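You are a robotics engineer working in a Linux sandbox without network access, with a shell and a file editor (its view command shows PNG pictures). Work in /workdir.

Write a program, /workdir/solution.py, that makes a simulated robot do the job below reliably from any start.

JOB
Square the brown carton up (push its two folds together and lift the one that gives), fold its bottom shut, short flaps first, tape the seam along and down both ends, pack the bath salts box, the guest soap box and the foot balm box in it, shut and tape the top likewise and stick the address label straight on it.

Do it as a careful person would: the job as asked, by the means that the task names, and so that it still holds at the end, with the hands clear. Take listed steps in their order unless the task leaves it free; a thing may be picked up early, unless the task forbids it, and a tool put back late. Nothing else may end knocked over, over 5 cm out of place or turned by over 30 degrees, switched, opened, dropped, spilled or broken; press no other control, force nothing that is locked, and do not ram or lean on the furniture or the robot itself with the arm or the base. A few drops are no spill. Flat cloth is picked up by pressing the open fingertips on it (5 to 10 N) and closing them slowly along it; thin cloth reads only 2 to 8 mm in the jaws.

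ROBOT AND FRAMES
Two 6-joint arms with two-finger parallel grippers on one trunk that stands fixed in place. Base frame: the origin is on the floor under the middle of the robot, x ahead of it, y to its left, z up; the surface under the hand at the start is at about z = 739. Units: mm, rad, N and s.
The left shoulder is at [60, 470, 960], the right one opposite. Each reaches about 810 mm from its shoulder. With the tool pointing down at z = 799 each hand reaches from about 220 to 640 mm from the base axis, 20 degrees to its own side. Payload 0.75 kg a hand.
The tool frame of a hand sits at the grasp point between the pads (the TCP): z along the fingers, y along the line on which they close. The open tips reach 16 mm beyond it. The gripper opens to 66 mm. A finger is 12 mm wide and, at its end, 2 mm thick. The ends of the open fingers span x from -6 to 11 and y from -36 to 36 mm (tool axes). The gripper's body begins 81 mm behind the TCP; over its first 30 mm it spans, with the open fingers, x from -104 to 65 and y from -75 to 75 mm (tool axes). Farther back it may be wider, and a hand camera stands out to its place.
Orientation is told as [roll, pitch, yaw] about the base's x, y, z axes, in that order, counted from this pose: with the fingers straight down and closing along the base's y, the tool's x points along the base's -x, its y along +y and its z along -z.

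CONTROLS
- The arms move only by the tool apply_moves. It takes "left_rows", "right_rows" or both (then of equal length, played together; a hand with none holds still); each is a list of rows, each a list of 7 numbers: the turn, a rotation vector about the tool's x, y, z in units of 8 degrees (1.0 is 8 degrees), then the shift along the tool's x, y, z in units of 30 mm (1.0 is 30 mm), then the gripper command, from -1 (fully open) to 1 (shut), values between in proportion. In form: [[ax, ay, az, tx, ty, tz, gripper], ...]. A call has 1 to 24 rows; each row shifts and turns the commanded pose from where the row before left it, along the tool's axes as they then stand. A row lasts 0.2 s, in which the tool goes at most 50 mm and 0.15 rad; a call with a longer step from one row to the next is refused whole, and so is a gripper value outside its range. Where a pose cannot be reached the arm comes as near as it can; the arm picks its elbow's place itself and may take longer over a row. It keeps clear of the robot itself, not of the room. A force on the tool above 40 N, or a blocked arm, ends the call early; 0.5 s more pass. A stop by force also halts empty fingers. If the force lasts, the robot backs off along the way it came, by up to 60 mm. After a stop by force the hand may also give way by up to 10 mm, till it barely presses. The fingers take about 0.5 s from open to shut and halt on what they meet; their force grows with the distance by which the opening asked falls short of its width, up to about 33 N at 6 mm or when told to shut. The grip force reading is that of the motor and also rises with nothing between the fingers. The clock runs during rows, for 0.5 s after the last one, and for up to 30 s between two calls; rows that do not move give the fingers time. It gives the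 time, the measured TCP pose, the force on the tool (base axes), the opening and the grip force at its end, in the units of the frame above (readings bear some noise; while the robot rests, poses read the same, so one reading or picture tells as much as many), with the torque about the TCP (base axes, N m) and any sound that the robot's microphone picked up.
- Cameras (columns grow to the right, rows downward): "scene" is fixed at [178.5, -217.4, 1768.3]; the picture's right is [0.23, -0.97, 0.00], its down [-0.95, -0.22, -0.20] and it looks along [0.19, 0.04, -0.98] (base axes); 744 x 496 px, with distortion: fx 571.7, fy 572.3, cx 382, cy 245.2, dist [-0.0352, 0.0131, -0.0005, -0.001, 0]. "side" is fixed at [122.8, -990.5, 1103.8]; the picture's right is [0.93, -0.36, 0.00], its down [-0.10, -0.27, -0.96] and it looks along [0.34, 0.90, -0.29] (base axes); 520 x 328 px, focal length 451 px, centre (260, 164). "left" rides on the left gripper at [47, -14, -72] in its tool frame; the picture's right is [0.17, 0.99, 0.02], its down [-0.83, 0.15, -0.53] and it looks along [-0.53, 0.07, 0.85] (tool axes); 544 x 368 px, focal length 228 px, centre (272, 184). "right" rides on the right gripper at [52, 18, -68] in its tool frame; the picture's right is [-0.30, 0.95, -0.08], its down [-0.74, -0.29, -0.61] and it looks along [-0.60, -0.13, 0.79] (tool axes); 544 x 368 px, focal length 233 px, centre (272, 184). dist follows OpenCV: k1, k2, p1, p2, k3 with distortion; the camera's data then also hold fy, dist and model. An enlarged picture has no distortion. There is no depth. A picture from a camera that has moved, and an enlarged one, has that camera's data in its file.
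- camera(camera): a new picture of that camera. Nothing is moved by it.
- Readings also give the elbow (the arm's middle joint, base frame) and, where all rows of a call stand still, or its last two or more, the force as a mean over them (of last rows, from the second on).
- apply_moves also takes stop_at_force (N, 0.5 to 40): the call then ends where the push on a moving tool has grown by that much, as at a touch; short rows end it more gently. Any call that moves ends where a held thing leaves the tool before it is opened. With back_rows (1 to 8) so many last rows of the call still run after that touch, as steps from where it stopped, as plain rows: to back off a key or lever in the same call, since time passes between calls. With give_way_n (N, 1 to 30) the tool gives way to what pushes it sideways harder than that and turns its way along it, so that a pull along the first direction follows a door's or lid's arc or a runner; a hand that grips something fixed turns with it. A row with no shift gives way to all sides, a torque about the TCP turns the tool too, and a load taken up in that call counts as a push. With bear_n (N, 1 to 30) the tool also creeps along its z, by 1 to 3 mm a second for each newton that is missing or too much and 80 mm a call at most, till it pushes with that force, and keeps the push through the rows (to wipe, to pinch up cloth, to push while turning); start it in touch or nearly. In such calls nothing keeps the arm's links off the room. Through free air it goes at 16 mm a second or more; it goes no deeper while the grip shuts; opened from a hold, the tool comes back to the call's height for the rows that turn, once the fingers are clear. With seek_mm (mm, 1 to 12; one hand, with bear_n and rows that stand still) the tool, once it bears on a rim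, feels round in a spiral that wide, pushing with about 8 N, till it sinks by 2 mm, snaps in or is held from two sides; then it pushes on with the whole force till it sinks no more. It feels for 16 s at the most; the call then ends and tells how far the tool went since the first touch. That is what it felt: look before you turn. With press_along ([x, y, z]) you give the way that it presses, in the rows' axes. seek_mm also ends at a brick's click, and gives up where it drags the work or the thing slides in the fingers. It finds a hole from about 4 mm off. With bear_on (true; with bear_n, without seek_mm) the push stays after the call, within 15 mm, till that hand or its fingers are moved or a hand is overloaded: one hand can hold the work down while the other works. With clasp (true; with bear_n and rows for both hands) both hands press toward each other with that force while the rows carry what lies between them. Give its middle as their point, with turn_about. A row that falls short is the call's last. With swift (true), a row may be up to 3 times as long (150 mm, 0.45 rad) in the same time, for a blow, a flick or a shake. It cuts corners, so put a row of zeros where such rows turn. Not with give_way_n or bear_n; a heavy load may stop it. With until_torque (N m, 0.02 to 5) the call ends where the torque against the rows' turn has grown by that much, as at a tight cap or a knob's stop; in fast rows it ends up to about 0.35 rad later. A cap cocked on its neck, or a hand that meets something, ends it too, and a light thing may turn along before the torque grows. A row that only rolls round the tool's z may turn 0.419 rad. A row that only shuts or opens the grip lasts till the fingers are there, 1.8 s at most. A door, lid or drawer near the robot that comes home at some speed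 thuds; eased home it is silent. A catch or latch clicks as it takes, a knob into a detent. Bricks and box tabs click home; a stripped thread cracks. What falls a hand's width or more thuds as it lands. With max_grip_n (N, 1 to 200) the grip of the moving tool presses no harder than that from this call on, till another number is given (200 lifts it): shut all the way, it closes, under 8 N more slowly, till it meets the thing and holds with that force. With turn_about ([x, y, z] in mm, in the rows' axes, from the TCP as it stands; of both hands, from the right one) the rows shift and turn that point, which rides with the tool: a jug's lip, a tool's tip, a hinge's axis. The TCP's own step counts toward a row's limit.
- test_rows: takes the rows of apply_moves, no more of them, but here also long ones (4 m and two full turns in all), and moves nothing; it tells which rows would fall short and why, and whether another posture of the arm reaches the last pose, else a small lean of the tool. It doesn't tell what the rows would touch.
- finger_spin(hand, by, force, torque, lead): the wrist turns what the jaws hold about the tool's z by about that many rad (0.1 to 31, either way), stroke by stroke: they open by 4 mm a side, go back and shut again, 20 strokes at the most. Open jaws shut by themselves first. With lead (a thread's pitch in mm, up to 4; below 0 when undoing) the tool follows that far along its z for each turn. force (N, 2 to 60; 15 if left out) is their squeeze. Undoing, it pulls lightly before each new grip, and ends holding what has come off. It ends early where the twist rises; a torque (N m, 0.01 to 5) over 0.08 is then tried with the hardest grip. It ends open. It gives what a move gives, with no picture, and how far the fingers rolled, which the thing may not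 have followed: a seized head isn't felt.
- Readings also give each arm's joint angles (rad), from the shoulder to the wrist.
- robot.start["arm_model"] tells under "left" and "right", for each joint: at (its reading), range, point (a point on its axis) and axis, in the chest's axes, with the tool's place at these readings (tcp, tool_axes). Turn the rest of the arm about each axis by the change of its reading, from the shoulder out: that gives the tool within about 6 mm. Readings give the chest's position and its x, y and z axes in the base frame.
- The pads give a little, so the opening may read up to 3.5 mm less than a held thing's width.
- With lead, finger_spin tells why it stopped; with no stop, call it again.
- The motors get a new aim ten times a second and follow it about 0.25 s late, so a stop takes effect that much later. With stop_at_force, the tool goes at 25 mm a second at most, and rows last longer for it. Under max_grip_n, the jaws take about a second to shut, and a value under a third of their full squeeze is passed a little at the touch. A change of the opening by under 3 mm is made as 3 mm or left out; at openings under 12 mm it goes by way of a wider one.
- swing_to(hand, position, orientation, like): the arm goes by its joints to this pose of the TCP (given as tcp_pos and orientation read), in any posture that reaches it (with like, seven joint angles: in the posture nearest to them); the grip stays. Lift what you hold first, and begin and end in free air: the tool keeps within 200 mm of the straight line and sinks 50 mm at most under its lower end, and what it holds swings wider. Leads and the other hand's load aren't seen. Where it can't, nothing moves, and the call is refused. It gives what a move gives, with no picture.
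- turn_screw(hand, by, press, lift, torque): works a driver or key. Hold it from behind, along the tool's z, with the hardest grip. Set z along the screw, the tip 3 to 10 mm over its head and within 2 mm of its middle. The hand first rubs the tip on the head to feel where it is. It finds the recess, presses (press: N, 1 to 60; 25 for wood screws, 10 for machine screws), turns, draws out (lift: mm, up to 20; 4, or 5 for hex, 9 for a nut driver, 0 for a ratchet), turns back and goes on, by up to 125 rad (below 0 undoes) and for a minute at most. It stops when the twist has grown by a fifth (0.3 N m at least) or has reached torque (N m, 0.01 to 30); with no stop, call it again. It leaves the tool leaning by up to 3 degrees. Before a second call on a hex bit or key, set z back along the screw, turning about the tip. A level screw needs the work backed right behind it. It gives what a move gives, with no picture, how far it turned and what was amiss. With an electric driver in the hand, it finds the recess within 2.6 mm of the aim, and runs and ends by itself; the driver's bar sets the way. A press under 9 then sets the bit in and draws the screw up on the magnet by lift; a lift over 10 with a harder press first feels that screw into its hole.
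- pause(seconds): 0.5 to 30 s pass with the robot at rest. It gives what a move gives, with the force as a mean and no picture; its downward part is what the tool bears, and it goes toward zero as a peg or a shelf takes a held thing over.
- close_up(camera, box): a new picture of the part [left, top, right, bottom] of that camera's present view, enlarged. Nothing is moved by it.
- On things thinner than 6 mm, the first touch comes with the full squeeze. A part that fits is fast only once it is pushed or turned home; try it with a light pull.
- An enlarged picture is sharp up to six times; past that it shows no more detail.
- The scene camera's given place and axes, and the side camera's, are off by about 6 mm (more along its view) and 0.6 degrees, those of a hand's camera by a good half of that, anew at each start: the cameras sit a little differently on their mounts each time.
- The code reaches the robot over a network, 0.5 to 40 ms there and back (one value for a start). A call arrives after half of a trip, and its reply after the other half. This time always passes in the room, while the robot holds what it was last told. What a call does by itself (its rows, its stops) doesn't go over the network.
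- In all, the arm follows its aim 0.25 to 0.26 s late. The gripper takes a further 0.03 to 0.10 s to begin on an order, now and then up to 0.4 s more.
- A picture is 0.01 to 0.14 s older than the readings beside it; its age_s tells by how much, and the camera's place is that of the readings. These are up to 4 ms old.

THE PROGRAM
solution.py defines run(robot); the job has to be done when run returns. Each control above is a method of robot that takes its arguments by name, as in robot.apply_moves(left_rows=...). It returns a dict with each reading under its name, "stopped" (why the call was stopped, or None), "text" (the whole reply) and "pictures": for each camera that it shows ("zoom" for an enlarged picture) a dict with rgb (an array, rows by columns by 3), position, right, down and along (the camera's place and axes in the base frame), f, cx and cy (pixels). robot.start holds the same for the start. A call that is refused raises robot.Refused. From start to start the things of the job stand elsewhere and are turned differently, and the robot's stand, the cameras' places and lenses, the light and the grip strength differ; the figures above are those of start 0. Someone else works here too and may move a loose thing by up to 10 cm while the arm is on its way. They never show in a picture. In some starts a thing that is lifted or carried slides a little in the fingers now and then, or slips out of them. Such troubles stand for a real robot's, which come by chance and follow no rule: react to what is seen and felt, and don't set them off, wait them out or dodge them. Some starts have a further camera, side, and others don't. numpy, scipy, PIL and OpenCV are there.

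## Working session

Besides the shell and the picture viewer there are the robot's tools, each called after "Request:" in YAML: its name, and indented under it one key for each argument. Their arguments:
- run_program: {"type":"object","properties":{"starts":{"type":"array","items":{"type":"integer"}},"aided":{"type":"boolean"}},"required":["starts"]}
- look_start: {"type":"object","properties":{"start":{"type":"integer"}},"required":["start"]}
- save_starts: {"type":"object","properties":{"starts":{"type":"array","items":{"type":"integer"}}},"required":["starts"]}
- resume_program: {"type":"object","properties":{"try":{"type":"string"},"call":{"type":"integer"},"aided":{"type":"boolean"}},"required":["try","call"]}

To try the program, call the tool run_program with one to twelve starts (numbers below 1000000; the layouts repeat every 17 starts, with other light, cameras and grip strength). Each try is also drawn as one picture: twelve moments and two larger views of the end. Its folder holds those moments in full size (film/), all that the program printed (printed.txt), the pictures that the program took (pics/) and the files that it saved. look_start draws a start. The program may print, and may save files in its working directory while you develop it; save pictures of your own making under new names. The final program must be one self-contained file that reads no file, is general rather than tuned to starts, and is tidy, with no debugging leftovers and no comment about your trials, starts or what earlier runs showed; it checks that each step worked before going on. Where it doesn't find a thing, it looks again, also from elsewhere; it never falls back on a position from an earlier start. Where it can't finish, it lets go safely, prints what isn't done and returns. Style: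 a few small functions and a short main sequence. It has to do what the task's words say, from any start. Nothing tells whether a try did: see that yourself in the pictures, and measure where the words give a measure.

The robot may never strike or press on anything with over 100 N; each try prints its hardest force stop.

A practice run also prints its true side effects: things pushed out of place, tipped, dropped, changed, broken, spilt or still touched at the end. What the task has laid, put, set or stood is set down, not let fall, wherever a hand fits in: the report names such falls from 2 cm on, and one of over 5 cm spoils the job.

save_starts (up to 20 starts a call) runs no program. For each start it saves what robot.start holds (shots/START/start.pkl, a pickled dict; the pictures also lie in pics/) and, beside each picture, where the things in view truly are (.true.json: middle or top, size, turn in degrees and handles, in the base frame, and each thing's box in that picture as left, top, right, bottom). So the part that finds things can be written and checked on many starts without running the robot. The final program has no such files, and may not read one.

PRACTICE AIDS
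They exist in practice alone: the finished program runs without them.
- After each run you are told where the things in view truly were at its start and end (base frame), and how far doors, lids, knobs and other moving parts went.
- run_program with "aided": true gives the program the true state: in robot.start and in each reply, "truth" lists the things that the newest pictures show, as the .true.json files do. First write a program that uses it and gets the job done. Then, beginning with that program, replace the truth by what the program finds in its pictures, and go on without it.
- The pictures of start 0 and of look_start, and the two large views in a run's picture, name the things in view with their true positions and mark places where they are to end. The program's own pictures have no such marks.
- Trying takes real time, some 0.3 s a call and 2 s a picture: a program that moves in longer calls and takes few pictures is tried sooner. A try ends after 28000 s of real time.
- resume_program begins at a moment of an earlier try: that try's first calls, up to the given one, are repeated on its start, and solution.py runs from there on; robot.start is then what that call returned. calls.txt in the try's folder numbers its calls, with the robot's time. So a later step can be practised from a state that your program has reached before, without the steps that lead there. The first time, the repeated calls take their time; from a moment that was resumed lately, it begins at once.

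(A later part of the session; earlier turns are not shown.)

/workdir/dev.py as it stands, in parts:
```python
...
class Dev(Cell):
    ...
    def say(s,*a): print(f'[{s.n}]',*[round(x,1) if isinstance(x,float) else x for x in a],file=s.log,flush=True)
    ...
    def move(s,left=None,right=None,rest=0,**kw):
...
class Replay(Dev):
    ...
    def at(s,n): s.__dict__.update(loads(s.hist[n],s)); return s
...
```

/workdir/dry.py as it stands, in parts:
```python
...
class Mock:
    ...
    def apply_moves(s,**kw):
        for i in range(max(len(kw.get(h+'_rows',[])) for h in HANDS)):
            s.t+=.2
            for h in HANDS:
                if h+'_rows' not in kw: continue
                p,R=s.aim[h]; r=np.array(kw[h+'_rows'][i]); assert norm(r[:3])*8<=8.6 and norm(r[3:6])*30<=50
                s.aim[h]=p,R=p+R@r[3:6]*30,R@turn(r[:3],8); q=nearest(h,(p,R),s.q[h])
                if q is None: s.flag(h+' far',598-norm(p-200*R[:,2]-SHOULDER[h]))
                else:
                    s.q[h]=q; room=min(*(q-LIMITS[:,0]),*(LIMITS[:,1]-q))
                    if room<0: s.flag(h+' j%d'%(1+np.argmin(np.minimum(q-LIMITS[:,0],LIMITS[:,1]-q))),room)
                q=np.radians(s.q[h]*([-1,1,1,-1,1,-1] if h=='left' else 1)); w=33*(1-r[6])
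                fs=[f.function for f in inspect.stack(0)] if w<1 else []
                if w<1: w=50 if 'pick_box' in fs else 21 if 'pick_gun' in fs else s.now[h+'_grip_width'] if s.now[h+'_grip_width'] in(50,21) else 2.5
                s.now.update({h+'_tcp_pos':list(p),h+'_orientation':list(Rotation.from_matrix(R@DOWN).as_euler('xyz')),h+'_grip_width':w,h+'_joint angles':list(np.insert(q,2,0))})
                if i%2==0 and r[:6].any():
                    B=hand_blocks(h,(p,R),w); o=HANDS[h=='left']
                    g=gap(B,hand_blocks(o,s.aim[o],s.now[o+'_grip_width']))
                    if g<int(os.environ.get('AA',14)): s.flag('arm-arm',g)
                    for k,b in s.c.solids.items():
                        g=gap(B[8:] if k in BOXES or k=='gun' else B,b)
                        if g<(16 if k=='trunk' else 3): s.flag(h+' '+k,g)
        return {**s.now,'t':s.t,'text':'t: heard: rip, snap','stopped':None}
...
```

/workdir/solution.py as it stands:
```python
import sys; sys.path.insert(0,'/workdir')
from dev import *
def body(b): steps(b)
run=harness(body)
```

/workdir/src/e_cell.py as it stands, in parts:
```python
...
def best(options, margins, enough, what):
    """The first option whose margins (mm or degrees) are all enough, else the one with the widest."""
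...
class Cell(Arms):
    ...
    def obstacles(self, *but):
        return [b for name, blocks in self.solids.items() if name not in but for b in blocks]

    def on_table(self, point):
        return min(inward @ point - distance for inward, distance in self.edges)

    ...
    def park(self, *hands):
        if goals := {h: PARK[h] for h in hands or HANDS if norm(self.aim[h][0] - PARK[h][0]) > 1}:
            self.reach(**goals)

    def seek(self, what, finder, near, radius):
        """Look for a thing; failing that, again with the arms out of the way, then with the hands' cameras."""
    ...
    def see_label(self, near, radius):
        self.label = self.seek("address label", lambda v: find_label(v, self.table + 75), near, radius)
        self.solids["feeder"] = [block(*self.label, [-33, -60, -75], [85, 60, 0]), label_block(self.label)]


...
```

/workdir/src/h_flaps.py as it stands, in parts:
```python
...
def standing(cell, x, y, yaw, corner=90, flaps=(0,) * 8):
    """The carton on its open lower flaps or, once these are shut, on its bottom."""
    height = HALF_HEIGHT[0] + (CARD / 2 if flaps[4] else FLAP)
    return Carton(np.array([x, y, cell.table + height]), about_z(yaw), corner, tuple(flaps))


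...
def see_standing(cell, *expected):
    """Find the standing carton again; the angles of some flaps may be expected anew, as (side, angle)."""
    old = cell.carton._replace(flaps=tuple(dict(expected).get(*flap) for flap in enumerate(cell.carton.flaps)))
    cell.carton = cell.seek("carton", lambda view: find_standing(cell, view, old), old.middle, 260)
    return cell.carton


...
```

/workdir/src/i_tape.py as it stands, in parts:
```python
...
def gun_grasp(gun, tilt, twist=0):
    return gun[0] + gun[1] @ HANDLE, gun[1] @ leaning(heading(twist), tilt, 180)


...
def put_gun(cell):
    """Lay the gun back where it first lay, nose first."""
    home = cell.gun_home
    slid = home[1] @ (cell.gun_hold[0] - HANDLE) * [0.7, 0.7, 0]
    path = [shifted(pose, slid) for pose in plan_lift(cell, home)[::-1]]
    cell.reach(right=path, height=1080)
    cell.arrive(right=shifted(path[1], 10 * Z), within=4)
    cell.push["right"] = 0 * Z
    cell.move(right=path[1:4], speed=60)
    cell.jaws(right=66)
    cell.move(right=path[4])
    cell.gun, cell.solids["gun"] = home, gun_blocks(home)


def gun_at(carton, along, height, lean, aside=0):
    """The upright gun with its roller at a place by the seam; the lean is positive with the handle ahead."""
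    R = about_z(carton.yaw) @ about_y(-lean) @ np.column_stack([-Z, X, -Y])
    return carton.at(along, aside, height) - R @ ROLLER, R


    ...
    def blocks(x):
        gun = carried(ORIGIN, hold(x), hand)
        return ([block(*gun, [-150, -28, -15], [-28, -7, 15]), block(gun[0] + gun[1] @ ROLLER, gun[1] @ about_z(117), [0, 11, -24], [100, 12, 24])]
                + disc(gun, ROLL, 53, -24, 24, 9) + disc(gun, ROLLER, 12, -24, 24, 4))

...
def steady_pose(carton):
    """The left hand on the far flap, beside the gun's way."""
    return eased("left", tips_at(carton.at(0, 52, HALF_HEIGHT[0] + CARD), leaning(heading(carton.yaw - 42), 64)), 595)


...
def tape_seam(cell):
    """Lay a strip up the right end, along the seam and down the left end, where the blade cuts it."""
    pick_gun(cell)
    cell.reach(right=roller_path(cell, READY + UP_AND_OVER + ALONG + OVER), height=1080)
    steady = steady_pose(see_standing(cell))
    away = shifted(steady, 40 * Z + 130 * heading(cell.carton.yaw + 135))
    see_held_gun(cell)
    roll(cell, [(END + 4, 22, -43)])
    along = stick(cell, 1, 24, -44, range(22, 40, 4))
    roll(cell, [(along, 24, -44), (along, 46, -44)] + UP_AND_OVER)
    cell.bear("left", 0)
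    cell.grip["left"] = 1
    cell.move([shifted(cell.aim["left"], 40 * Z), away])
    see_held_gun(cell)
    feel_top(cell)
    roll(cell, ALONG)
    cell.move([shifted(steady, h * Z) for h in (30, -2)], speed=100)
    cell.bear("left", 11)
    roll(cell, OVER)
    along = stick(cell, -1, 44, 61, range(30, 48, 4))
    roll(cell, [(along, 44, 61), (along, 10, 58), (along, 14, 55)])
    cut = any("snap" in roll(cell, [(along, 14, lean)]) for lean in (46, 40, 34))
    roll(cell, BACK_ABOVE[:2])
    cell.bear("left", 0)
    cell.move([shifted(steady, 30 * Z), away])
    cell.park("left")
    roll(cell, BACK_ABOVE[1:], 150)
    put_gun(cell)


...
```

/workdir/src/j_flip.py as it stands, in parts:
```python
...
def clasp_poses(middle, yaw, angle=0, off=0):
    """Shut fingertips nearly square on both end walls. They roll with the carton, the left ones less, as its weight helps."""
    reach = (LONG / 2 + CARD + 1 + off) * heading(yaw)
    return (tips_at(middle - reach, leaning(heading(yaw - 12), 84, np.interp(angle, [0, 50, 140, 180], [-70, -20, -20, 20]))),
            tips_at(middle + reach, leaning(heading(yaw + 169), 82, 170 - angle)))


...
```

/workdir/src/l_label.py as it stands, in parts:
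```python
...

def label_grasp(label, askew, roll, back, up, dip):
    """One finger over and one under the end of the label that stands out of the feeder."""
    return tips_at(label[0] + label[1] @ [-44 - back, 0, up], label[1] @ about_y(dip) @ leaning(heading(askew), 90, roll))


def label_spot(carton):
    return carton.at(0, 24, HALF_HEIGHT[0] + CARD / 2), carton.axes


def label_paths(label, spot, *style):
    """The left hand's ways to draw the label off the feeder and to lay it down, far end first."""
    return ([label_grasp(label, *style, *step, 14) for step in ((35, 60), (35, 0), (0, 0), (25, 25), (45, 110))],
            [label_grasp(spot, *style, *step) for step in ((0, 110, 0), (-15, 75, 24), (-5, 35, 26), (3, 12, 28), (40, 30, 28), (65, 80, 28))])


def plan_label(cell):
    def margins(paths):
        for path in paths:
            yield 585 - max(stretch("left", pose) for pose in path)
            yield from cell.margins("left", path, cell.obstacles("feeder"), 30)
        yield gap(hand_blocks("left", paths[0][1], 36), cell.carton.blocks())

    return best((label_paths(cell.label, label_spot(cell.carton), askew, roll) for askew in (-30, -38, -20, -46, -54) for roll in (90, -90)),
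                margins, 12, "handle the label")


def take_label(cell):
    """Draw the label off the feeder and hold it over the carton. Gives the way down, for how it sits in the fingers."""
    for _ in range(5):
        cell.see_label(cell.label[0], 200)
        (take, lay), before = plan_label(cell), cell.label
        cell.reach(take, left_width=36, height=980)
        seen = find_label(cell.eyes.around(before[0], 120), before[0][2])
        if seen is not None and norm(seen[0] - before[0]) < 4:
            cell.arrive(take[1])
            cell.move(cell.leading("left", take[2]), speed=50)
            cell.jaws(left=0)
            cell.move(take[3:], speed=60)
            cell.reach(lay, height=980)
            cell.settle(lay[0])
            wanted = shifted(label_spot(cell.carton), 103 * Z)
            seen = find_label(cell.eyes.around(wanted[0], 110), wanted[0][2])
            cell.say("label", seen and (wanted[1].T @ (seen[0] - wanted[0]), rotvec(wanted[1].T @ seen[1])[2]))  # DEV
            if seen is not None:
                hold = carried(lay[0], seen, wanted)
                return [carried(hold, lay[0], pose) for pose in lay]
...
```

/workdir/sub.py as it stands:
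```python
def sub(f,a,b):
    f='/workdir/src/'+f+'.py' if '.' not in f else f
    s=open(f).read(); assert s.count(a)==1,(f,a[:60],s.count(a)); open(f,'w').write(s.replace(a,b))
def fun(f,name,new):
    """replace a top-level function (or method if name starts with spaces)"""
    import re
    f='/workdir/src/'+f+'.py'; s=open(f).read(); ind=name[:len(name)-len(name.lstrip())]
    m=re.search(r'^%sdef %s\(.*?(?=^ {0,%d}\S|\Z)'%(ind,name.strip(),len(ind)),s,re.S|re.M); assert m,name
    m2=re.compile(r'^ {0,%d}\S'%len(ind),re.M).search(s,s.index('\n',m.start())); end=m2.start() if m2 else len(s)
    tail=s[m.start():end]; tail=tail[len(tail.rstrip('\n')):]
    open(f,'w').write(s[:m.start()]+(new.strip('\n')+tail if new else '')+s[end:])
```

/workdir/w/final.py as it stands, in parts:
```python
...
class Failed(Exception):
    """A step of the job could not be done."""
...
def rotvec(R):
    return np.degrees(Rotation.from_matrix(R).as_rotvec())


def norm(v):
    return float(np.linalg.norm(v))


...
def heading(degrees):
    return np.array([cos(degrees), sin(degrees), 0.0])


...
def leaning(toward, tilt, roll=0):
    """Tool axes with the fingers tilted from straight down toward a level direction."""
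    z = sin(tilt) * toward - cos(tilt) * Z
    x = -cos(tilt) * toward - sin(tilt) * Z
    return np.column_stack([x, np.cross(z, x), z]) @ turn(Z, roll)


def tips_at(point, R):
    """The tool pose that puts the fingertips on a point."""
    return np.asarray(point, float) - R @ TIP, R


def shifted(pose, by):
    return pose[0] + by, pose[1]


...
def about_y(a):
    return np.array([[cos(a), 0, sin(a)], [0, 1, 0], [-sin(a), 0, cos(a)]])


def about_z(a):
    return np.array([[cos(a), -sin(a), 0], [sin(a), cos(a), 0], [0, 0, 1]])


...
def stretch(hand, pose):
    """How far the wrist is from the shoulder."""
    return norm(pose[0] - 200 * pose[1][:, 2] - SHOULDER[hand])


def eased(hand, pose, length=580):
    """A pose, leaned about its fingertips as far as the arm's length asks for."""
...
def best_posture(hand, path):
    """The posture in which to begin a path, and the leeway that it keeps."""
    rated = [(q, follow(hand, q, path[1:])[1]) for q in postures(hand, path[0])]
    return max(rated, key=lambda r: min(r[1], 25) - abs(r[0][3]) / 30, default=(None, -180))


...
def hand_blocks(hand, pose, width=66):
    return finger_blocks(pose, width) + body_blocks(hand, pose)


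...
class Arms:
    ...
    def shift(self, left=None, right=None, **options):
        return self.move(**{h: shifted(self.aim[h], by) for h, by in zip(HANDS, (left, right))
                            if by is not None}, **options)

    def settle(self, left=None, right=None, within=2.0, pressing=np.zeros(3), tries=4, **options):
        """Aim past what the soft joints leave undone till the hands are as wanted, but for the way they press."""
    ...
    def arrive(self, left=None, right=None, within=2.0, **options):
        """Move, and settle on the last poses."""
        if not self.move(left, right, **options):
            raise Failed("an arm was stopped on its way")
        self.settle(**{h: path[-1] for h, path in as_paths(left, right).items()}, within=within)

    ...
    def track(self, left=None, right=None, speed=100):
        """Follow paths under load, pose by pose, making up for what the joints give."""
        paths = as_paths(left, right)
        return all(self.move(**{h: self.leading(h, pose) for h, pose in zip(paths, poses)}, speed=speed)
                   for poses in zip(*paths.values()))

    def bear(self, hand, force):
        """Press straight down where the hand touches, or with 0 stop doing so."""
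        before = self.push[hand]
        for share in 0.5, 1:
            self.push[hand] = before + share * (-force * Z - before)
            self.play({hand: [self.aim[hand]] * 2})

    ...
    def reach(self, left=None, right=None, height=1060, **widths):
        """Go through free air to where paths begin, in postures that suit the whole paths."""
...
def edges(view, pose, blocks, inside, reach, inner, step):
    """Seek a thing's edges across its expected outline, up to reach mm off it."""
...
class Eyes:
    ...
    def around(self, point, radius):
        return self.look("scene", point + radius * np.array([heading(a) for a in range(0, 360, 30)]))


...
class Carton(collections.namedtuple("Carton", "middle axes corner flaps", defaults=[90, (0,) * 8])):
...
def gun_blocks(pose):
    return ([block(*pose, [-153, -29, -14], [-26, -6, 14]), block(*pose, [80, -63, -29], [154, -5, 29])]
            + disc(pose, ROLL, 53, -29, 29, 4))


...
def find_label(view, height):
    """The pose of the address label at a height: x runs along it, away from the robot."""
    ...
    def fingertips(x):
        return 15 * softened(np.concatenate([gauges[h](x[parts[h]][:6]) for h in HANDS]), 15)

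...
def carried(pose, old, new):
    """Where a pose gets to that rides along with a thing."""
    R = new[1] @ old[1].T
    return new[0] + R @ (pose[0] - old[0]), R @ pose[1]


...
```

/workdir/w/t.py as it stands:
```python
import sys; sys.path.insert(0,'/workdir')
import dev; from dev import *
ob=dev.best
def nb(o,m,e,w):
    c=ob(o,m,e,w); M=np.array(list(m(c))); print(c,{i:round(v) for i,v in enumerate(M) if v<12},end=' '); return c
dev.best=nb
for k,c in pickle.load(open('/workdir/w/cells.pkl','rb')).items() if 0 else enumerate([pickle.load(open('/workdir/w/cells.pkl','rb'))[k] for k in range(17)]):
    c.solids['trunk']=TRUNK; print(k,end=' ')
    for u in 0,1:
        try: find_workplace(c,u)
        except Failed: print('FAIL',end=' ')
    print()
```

View /workdir/w/a.png

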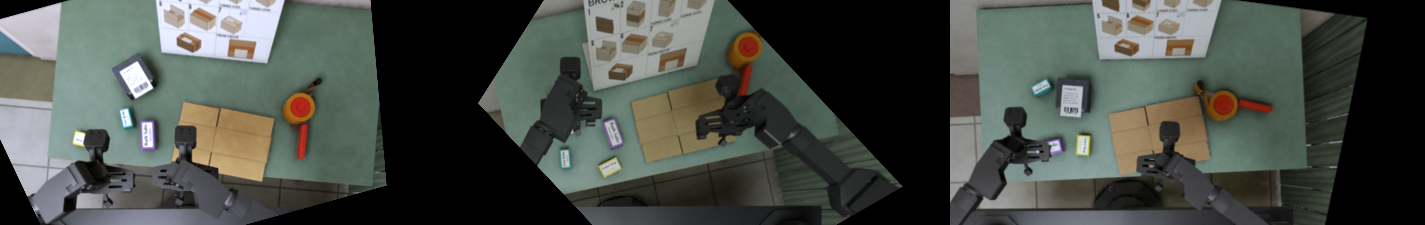

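```bash
cd /workdir && export OMP_NUM_THREADS=1 && python3 - <<'E'
from sub import *
fun('m_main','find_workplace','''
def clasp_margins(carton, obstacles):
    for angle in 0, 180:
        for hand, pose in zip(HANDS, clasp_poses(carton.at(0, 0, -PIVOT if carton.flaps[4] else PIVOT), carton.yaw, angle, 9)):
            yield min(gap(hand_blocks(hand, pose, 0), obstacles), 3 * best_posture(hand, [pose])[1] + 3)


def find_workplace(cell, upright):
    """Where the carton has to stand, bottom up or upright, for both hands to reach all that they do at it."""
    fixed, hold = cell.obstacles(*BOXES, *["gun"] * (not upright)), gun_grasp(ORIGIN, DROOP)

    def margins(place):
        carton = standing(cell, *place, 90, (0,) * 4 + (90 * upright,) * 4)
        yield cell.on_table(carton.at(-110, -75, 0)) / 2 + 25 + 15 * upright
        yield cell.on_table(carton.at(110, -75, 0))
        yield gap(carton.blocks(), cell.obstacles(*BOXES)) - 25
        yield -138 - place[1] if upright else 595 - stretch("right", tips_at(carton.at(-25, 77, 110), DOWN))
        carton = carton._replace(middle=carton.at(0, 15, 0))  # folding the long flaps shifts it back
        yield 595 - stretch("left", steady_pose(carton))
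        for step in (END + 4, 22, -44), (-END, 44, 61), (-END, 0, 58):
            pose = carried(hold, ORIGIN, gun_at(carton, *step))
            yield 566 - stretch("right", pose)
            yield gap(hand_blocks("right", pose), cell.obstacles("gun", *BOXES)) - 10
        yield from clasp_margins(carton, fixed)

    wanted = (405, -165, -52) if upright else (395, -175, -49)
    places = sorted(itertools.product(range(365, 461, 10), range(-235, -119, 10), range(-62, -41, 2)),
                    key=lambda place: norm(np.subtract(place, wanted) * [1, 1, 4]))
    return best(places, margins, 12, "stand the carton")


def gun_rest(cell):
    """Where the gun is laid down: aside while room is needed to turn the carton, at last where it was found."""
    upright = standing(cell, *cell.carton.middle[:2], cell.carton.yaw - 3, 90, (90,) * 8)
    places = [shifted(cell.gun_home, aside * cell.edges[1][0]) for aside in (0, 40, 80, 120)]
    return places[0] if cell.carton.flaps[4] else max(places, key=lambda gun: min(30, *clasp_margins(upright, gun_blocks(gun))) // 5)
''')
sub('i_tape','''    """Lay the gun back where it first lay, nose first."""
    home = cell.gun_home''','''    """Lay the gun down, nose first."""
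    home = gun_rest(cell)''')
sub('i_tape','''    return eased("left", tips_at(carton.at(0, 52, HALF_HEIGHT[0] + CARD), leaning(heading(carton.yaw - 42), 64)), 595)''',
'''    return tips_at(carton.at(0, 52, HALF_HEIGHT[0] + CARD), leaning(heading(carton.yaw - 42), 64))''')
sub('i_tape','''    steady = steady_pose(see_standing(cell))
''','''    steady = steady_pose(see_standing(cell))
    steady = shifted(steady, max(0, stretch("left", steady) - 588) * (cell.carton.axes @ [-1, 0.3, 0]))
''')
s=open('src/l_label.py').read()
s=s[:s.index('def label_grasp')]+'''def label_grasp(label, askew, roll, back, up, dip):
    """One finger over and one under the label's free end, which bends up with them."""
    R = label[1] @ about_y(dip)
    return tips_at(label[0] + label[1] @ [-19 - back, 0, up] - 24 * R[:, 0], R @ leaning(heading(askew), 90, roll))


def label_spot(carton, hand="left"):
    return carton.at(0, 24, HALF_HEIGHT[0] + CARD / 2), carton.axes @ about_z(180 * (hand == "right"))


def label_paths(label, spot, askew, roll, dip):
    """A hand's ways to draw the label off the feeder and to lay it down, far end first."""
    low = -26 * sin(dip)
    return ([label_grasp(label, askew, roll, *step, dip) for step in ((35, 60), (35, low), (2, low), (0, 0), (25, 25), (45, 110))],
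            [label_grasp(spot, askew, roll, *step) for step in ((0, 110, 0), (-15, 65, 24), (-5, 25, 26), (0, 2, 28), (38, 20, 28), (60, 70, 28))])


def plan_label(cell):
    """The hand that takes the label, and its two ways."""
    def margins(plan):
        hand, take, lay = plan
        for path in take, lay:
            yield 588 - max(stretch(hand, pose) for pose in path)
            yield from cell.margins(hand, path, cell.obstacles("feeder"), 36)
        yield gap(hand_blocks(hand, take[1], 36), cell.carton.blocks())
        yield gap(hand_blocks(hand, take[1], 36), TRUNK) - 10

    styles = [*itertools.product(["left"], (14, 26), (-30, -38, -20, -46)), *itertools.product(["right"], (40, 50), (-15, -30, 0, 15))]
    return best(((hand, *label_paths(cell.label, label_spot(cell.carton, hand), askew, roll, dip))
                 for hand, dip, askew in styles for roll in (90, -90)), margins, 10, "handle the label")


def take_label(cell):
    """Draw the label off the feeder and hold it over the carton. Gives the hand and its way down, for how the label sits in it."""
    for _ in range(5):
        cell.see_label(cell.label[0], 200)
        hand, take, lay = plan_label(cell)
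        cell.reach(**{hand: take, hand + "_width": 36}, height=980)
        seen = find_label(cell.eyes.around(cell.label[0], 120), cell.label[0][2])
        if seen is not None and norm(seen[0] - cell.label[0]) < 4:
            cell.arrive(**{hand: take[1]})
            cell.track(**{hand: take[2]}, speed=50)
            cell.grip[hand] = 1
            cell.move(**{hand: take[3]}, speed=15, rest=4)
            cell.move(**{hand: take[4:]}, speed=60)
            cell.reach(**{hand: lay}, height=980)
            cell.settle(**{hand: lay[0]})
            middle, axes = shifted(label_spot(cell.carton), 103 * Z)
            seen = find_label(cell.eyes.around(middle, 110), middle[2])
            cell.say("label", hand, seen and (axes.T @ (seen[0] - middle), rotvec(axes.T @ seen[1])[2]))  # DEV
            if seen is not None:
                return hand, [carried(carried(lay[0], seen, (middle, axes)), lay[0], pose) for pose in lay]
        cell.park(hand)
    raise Failed("the label could not be taken")


def dab_pose(hand, carton, *place):
    """Shut fingertips on the label, from the hand's own side."""
    middle, axes = label_spot(carton)
    return eased(hand, tips_at(middle + axes @ place, axes @ (leaning(heading(-32), 55) if hand == "left" else leaning(heading(110), 24))))


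def stick_label(cell):
    """Lay the label along the seam, hold it down while the fingers draw back from its glue, and press it on all over."""
    carton = see_standing(cell)
    hand, lay = take_label(cell)
    other, along = ("right", 25) if hand == "left" else ("left", -25)
    cell.arrive(**{hand: lay[:2]}, speed=80)
    cell.track(**{hand: lay[2:4]}, speed=50)
    hold = [dab_pose(other, carton, along, 0, z) for z in (60, 0)]
    cell.reach(**{other: hold, other + "_width": 0}, height=950)
    cell.move(**{other: hold}, speed=60)
    cell.bear(other, 6)
    cell.grip[hand] = 0.5
    cell.shift(**{hand: 7 * Z}, rest=3)
    cell.move(**{hand: lay[4:]}, speed=50)
    cell.bear(other, 0)
    cell.move(**{other: hold[0]})
    cell.park("left")
    dabs = [dab_pose("right", carton, x, y, z) for x in (0, 40, -40) for y in (0, -24, 24) for z in (25, -5, -5, -5, 25)]
    cell.reach(right=[shifted(dabs[0], 40 * Z)] + dabs, right_width=0, height=950)
    cell.move(right=dabs, speed=70)
    cell.park()
    middle, axes = label_spot(see_standing(cell))
    seen = cell.seek("address label", lambda view: find_label(view, middle[2]), middle, 150)
    cell.say("label lies", axes.T @ (seen[0] - middle), rotvec(axes.T @ seen[1])[2])  # DEV
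    if norm(seen[0] - middle) > 40 or norm(rotvec(axes.T @ seen[1])) > 8:
        raise Failed("the label does not lie straight on the carton")
'''
open('src/l_label.py','w').write(s)
sub('dry.py',"if g<(16 if k=='trunk' else 3)","if g<(16 if k=='trunk' else -21 if k=='carton' and h=='right' and p[1]<-60 else -6 if k=='feeder' and w<40 and w>3 else 3)")
sub('dry.py',"os.environ.get('AA',14)","os.environ.get('AA',7)")
E
python3 w/t.py; python3 dry.py > w/dry.txt; sed 's/<[a-z_]*:[0-9]*//g; s/t=[0-9]* calls=//' w/dry.txt | cut -c1-420
```

```text
0 (395, -175, -50) {} (405, -165, -52) {} 
1 (405, -175, -50) {} (405, -175, -50) {12: 11} 
2 (395, -175, -50) {} (405, -165, -52) {} 
3 (395, -175, -50) {} (405, -165, -52) {} 
4 (395, -175, -52) {} (395, -165, -54) {} 
5 (405, -185, -50) {0: 11, 4: 11} (405, -165, -52) {} 
6 (415, -185, -48) {0: 9, 3: 10, 4: 10, 12: 11} (405, -155, -48) {12: 8, 13: 11} 
7 (405, -175, -50) {} (375, -175, -56) {} 
8 (415, -175, -52) {0: 3, 3: 6, 4: 4} (395, -175, -54) {0: 10, 12: 7} 
9 (395, -175, -50) {} (405, -165, -52) {} 
10 (405, -175, -50) {} (405, -165, -52) {} 
11 (395, -175, -52) {} (395, -165, -54) {} 
12 (405, -175, -50) {} (365, -205, -58) {0: 10, 4: -4, 12: -4, 14: -3} 
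13 (395, -175, -50) {} (405, -165, -50) {12: 12} 
14 (405, -175, -50) {} (405, -165, -52) {} 
15 (365, -185, -56) {} (375, -175, -56) {} 
16 (395, -175, -50) {} (405, -165, -52) {} 
0: 508 left trunk 15 drag:79; left trunk 15 drag:80; left trunk 14 drag:81; left trunk 15 pick_box:36; left trunk 15 pick_box:37; left feeder 0 tape_seam:157; left feeder 1 take_label:48 
1: 456 left feeder -5 take_label:48 
2: 487  
3: 437 left trunk 10 pick_box:36; left trunk 10 pick_box:37 
4: 461 left feeder 0 drag:79; left feeder -14 drag:80; left feeder -13 drag:81 
5: 417 left feeder -6 take_label:48 
6: 432 right carton 1 pick_box:29; left feeder -5 take_label:48 
7: 469 left trunk 13 lift_fold:138; left trunk 8 pick_box:35; left trunk 9 pick_box:36; left trunk 10 pick_box:37; left trunk 11 pick_box:38 
8: 429 left feeder -1 take_label:48 
9: 428 left feeder -6 take_label:48 
10: 455 left feeder -5 take_label:48 
11: 435 right carton 2 pick_box:35; right carton 1 pick_box:36; right carton 1 pick_box:37; right carton 2 pick_box:38 FAILED there is no room to handle the label best:19
12: 489 arm-arm 6 drag:84; right trunk 13 stand_up:170; left feeder 3 take_label:48 
13: 466 right carton 2 pick_box:29; right carton -1 pick_box:35; right carton -2 pick_box:36; right carton -2 pick_box:37; right carton -1 pick_box:38 
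14: 439 left feeder -5 tape_seam:157 FAILED there is no room to handle the label best:19
15: 464 left trunk 9 carry:18; left trunk 11 carry:24; left trunk 9 carry:25; left trunk 15 turn_over:42 
16: 432  
```

```bash
cd /workdir && export OMP_NUM_THREADS=1 && cat > w/q.py <<'E'
import sys; sys.path.insert(0,'/workdir')
import dev; from dev import *
ob=dev.best
def nb(o,m,e,w):
    for i,x in enumerate(o): print(i,x[0][0],{i:round(v) for i,v in enumerate(m(x)) if v<10},end='; ')
C=pickle.load(open('/workdir/w/cells.pkl','rb'))
for k in 11,14:
    c=C[k]; c.solids['trunk']=TRUNK; dev.best=ob; w=find_workplace(c,1); c.carton=standing(c,w[0]+15,w[1]+8,w[2]+4,90,(90,)*8); dev.best=nb
    for n in BOXES: c.solids[n]=[]
    plan_label(c); print()
E
python3 w/q.py
```

```text
0 l {0: -17, 1: -175, 16: -62}; 1 l {0: -13, 1: -175, 16: -65}; 2 l {0: 6, 1: 1, 16: -63}; 3 l {0: 10, 1: 2, 16: -59}; 4 l {0: -49, 1: -175, 16: -47}; 5 l {0: -45, 1: -175, 16: -50}; 6 l {1: 6, 16: -52}; 7 l {1: 6, 16: -47}; 8 l {0: -12, 1: -175, 16: -60}; 9 l {0: -8, 1: -1, 16: -64}; 10 l {1: 6, 16: -60}; 11 l {1: 7, 16: -56}; 12 l {0: -45, 1: -175, 16: -46}; 13 l {0: -40, 1: -175, 16: -49}; 14 l {1: 10, 16: -49}; 15 l {16: -44}; 16 r {16: -33}; 17 r {16: -35}; 18 r {16: -45}; 19 r {16: -46}; 20 r {1: 9, 16: -20}; 21 r {1: 9, 16: -19}; 22 r {1: -4, 8: -28, 9: -175, 16: -21}; 23 r {1: -4, 8: -24, 9: -175, 16: -21}; 24 r {16: -24}; 25 r {16: -25}; 26 r {16: -28}; 27 r {16: -29}; 28 r {1: 10, 16: -18}; 29 r {16: -18}; 30 r {1: 0, 8: -28, 9: -175, 16: -25}; 31 r {1: 0, 8: -24, 9: -175, 16: -24}; 
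0 l {1: 6, 16: -29}; 1 l {1: 7, 16: -35}; 2 l {16: -35}; 3 l {16: -35}; 4 l {0: -15, 1: -175, 9: 9, 16: -37}; 5 l {0: -11, 1: -175, 9: 9, 16: -34}; 6 l {16: -30}; 7 l {16: -28}; 8 l {16: -29}; 9 l {16: -33}; 10 l {16: -36}; 11 l {16: -35}; 12 l {0: -7, 1: 1, 9: 9, 16: -37}; 13 l {0: -2, 1: 3, 9: 9, 16: -34}; 14 l {16: -31}; 15 l {16: -28}; 16 r {16: -29}; 17 r {16: -29}; 18 r {16: -27}; 19 r {16: -27}; 20 r {1: 5, 8: -1, 16: -25}; 21 r {1: 5, 8: 4, 16: -25}; 22 r {1: 1, 8: -45, 9: -175, 16: -29}; 23 r {1: 1, 8: -42, 9: -175, 16: -29}; 24 r {16: -25}; 25 r {16: -25}; 26 r {16: -24}; 27 r {16: -24}; 28 r {1: 8, 8: -1, 16: -19}; 29 r {1: 9, 8: 4, 16: -19}; 30 r {1: 5, 8: -45, 9: -175, 16: -26}; 31 r {1: 5, 8: -42, 9: -175, 16: -25}; 
```

```bash
cd /workdir && export OMP_NUM_THREADS=1 && python3 - <<'E'
from sub import *
s=open('src/l_label.py').read()
s=s[:s.index('def label_spot')]+'''def label_spot(carton):
    return carton.at(0, 24, HALF_HEIGHT[0] + CARD / 2), carton.axes


def label_paths(label, spot, askew, roll, dip):
    """The left hand's ways to draw the label off the feeder and to lay it down, far end first."""
    low = -24 * sin(dip)
    return ([label_grasp(label, askew, roll, *step, dip) for step in ((28, 60), (28, low), (1, low), (0, 0), (25, 25), (45, 110))],
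            [label_grasp(spot, askew, roll, *step) for step in ((0, 110, 0), (-15, 65, 24), (-5, 25, 26), (0, 2, 28), (38, 20, 28), (60, 70, 28))])


def plan_label(cell):
    def margins(paths):
        for path in paths:
            yield 592 - max(stretch("left", pose) for pose in path)
            yield from cell.margins("left", path, cell.obstacles("feeder"), 36)
        yield gap(hand_blocks("left", paths[0][1], 36), TRUNK) - 10

    return best((label_paths(cell.label, label_spot(cell.carton), askew, roll, dip)
                 for dip in (20, 30) for askew in (-30, -38, -20, -46) for roll in (90, -90)), margins, 10, "handle the label")


def dab_pose(carton, *place):
    middle, axes = label_spot(carton)
    return tips_at(middle + axes @ place, axes @ leaning(heading(110), 24))


def draw_forward(cell, distance):
    """Slide the shut carton toward the right shoulder under the fingertips."""
    path = [tips_at(cell.carton.at(0, -40 - y, HALF_HEIGHT[0] + z), cell.carton.axes @ leaning(Y, 0))
            for y, z in ((0, 50), (0, 0), (distance, 0), (distance, 50))]
    cell.reach(right=path, right_width=0, height=950)
    cell.move(right=path[1], speed=60)
    cell.bear("right", 7)
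    cell.move(right=path[2], speed=50)
    cell.bear("right", 0)
    cell.move(right=path[3])
    cell.park()
    cell.carton = cell.carton._replace(middle=cell.carton.at(0, -distance, 0))


def take_label(cell):
    """Draw the label off the feeder and hold it over the carton. Gives the way down, for how it sits in the fingers."""
    for _ in range(8):
        cell.park()
        cell.see_label(cell.label[0], 200)
        carton = see_standing(cell)
        take, lay = plan_label(cell)
        room = gap(hand_blocks("left", take[1], 36), carton.blocks())
        if room < 8:
            draw_forward(cell, 25 - room)
            continue
        cell.reach(take, left_width=36, height=980)
        seen = find_label(cell.eyes.around(cell.label[0], 120), cell.label[0][2])
        if seen is not None and norm(seen[0] - cell.label[0]) < 4:
            cell.arrive(take[1])
            cell.track(take[2], speed=50)
            cell.grip["left"] = 1
            cell.move(take[3], speed=15, rest=4)
            cell.move(take[4:], speed=60)
            cell.reach(lay, height=980)
            cell.settle(lay[0])
            middle, axes = shifted(label_spot(carton), 103 * Z)
            seen = find_label(cell.eyes.around(middle, 110), middle[2])
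            cell.say("label", seen and (axes.T @ (seen[0] - middle), rotvec(axes.T @ seen[1])[2]))  # DEV
            if seen is not None:
                return [carried(carried(lay[0], seen, (middle, axes)), lay[0], pose) for pose in lay]
    raise Failed("the label could not be taken")


def stick_label(cell):
    """Lay the label along the seam, hold it down while the fingers draw back from its glue, and press it on all over."""
    lay = take_label(cell)
    cell.arrive(lay[:2], speed=80)
    cell.track(lay[2:4], speed=50)
    hold = [dab_pose(cell.carton, 25, 0, z) for z in (60, 0)]
    dabs = [dab_pose(cell.carton, x, y, z) for x in (0, 40, -40) for y in (0, -24, 24) for z in (25, -5, -5, -5, 25)]
    cell.reach(right=hold + dabs, right_width=0, height=950)
    cell.move(right=hold, speed=60)
    cell.bear("right", 6)
    cell.grip["left"] = 0.5
    cell.shift(7 * Z, rest=3)
    cell.move(lay[4:], speed=50)
    cell.park("left")
    cell.bear("right", 0)
    cell.move(right=hold[:1] + dabs, speed=70)
    cell.park()
    middle, axes = label_spot(see_standing(cell))
    seen = cell.seek("address label", lambda view: find_label(view, middle[2]), middle, 150)
    cell.say("label lies", axes.T @ (seen[0] - middle), rotvec(axes.T @ seen[1])[2])  # DEV
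    if norm(seen[0] - middle) > 40 or norm(rotvec(axes.T @ seen[1])) > 8:
        raise Failed("the label does not lie straight on the carton")
'''
open('src/l_label.py','w').write(s)
sub('dry.py',"k=='feeder' and w<40 and w>3","k=='feeder' and abs(R[2,1])>.7")
E
python3 dry.py 0 4 10 11 14 | sed 's/<[a-z_]*:[0-9]*//g; s/t=[0-9]* calls=//' | cut -c1-420; cat all.sh
```

```text
0: 541 left trunk 15 drag:79; left trunk 15 drag:80; left trunk 14 drag:81; left trunk 15 pick_box:36; left trunk 15 pick_box:37; left feeder 0 tape_seam:157 
4: 460 left feeder 0 drag:79; left feeder -14 drag:80; left feeder -13 drag:81 
10: 453 left feeder -6 take_label:69 
11: 491 right carton 2 pick_box:35; right carton 1 pick_box:36; right carton 1 pick_box:37; right carton 2 pick_box:38; left j6 -4 take_label:63; left feeder -10 take_label:67; left feeder -8 take_label:69 
14: 498 left feeder -5 tape_seam:157; left feeder -7 take_label:69 
#!/bin/bash
# logs of the last run number (TAIL lines each)
cd /workdir; r=${1:-$(ls runs | tail -1 | cut -c1-3)}; for d in $(ls -dv runs/${r}_*); do echo "## $d"; grep -E "${G:-.}" $d/log.txt | sed 's/ bw=[0-9]*//; s/ rw=[0-9]*//g; s/\.0\b//g; s/  */ /g; s/, / /g' | cut -c1-${W:-200} | tail -${TAIL:-8}; done
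```

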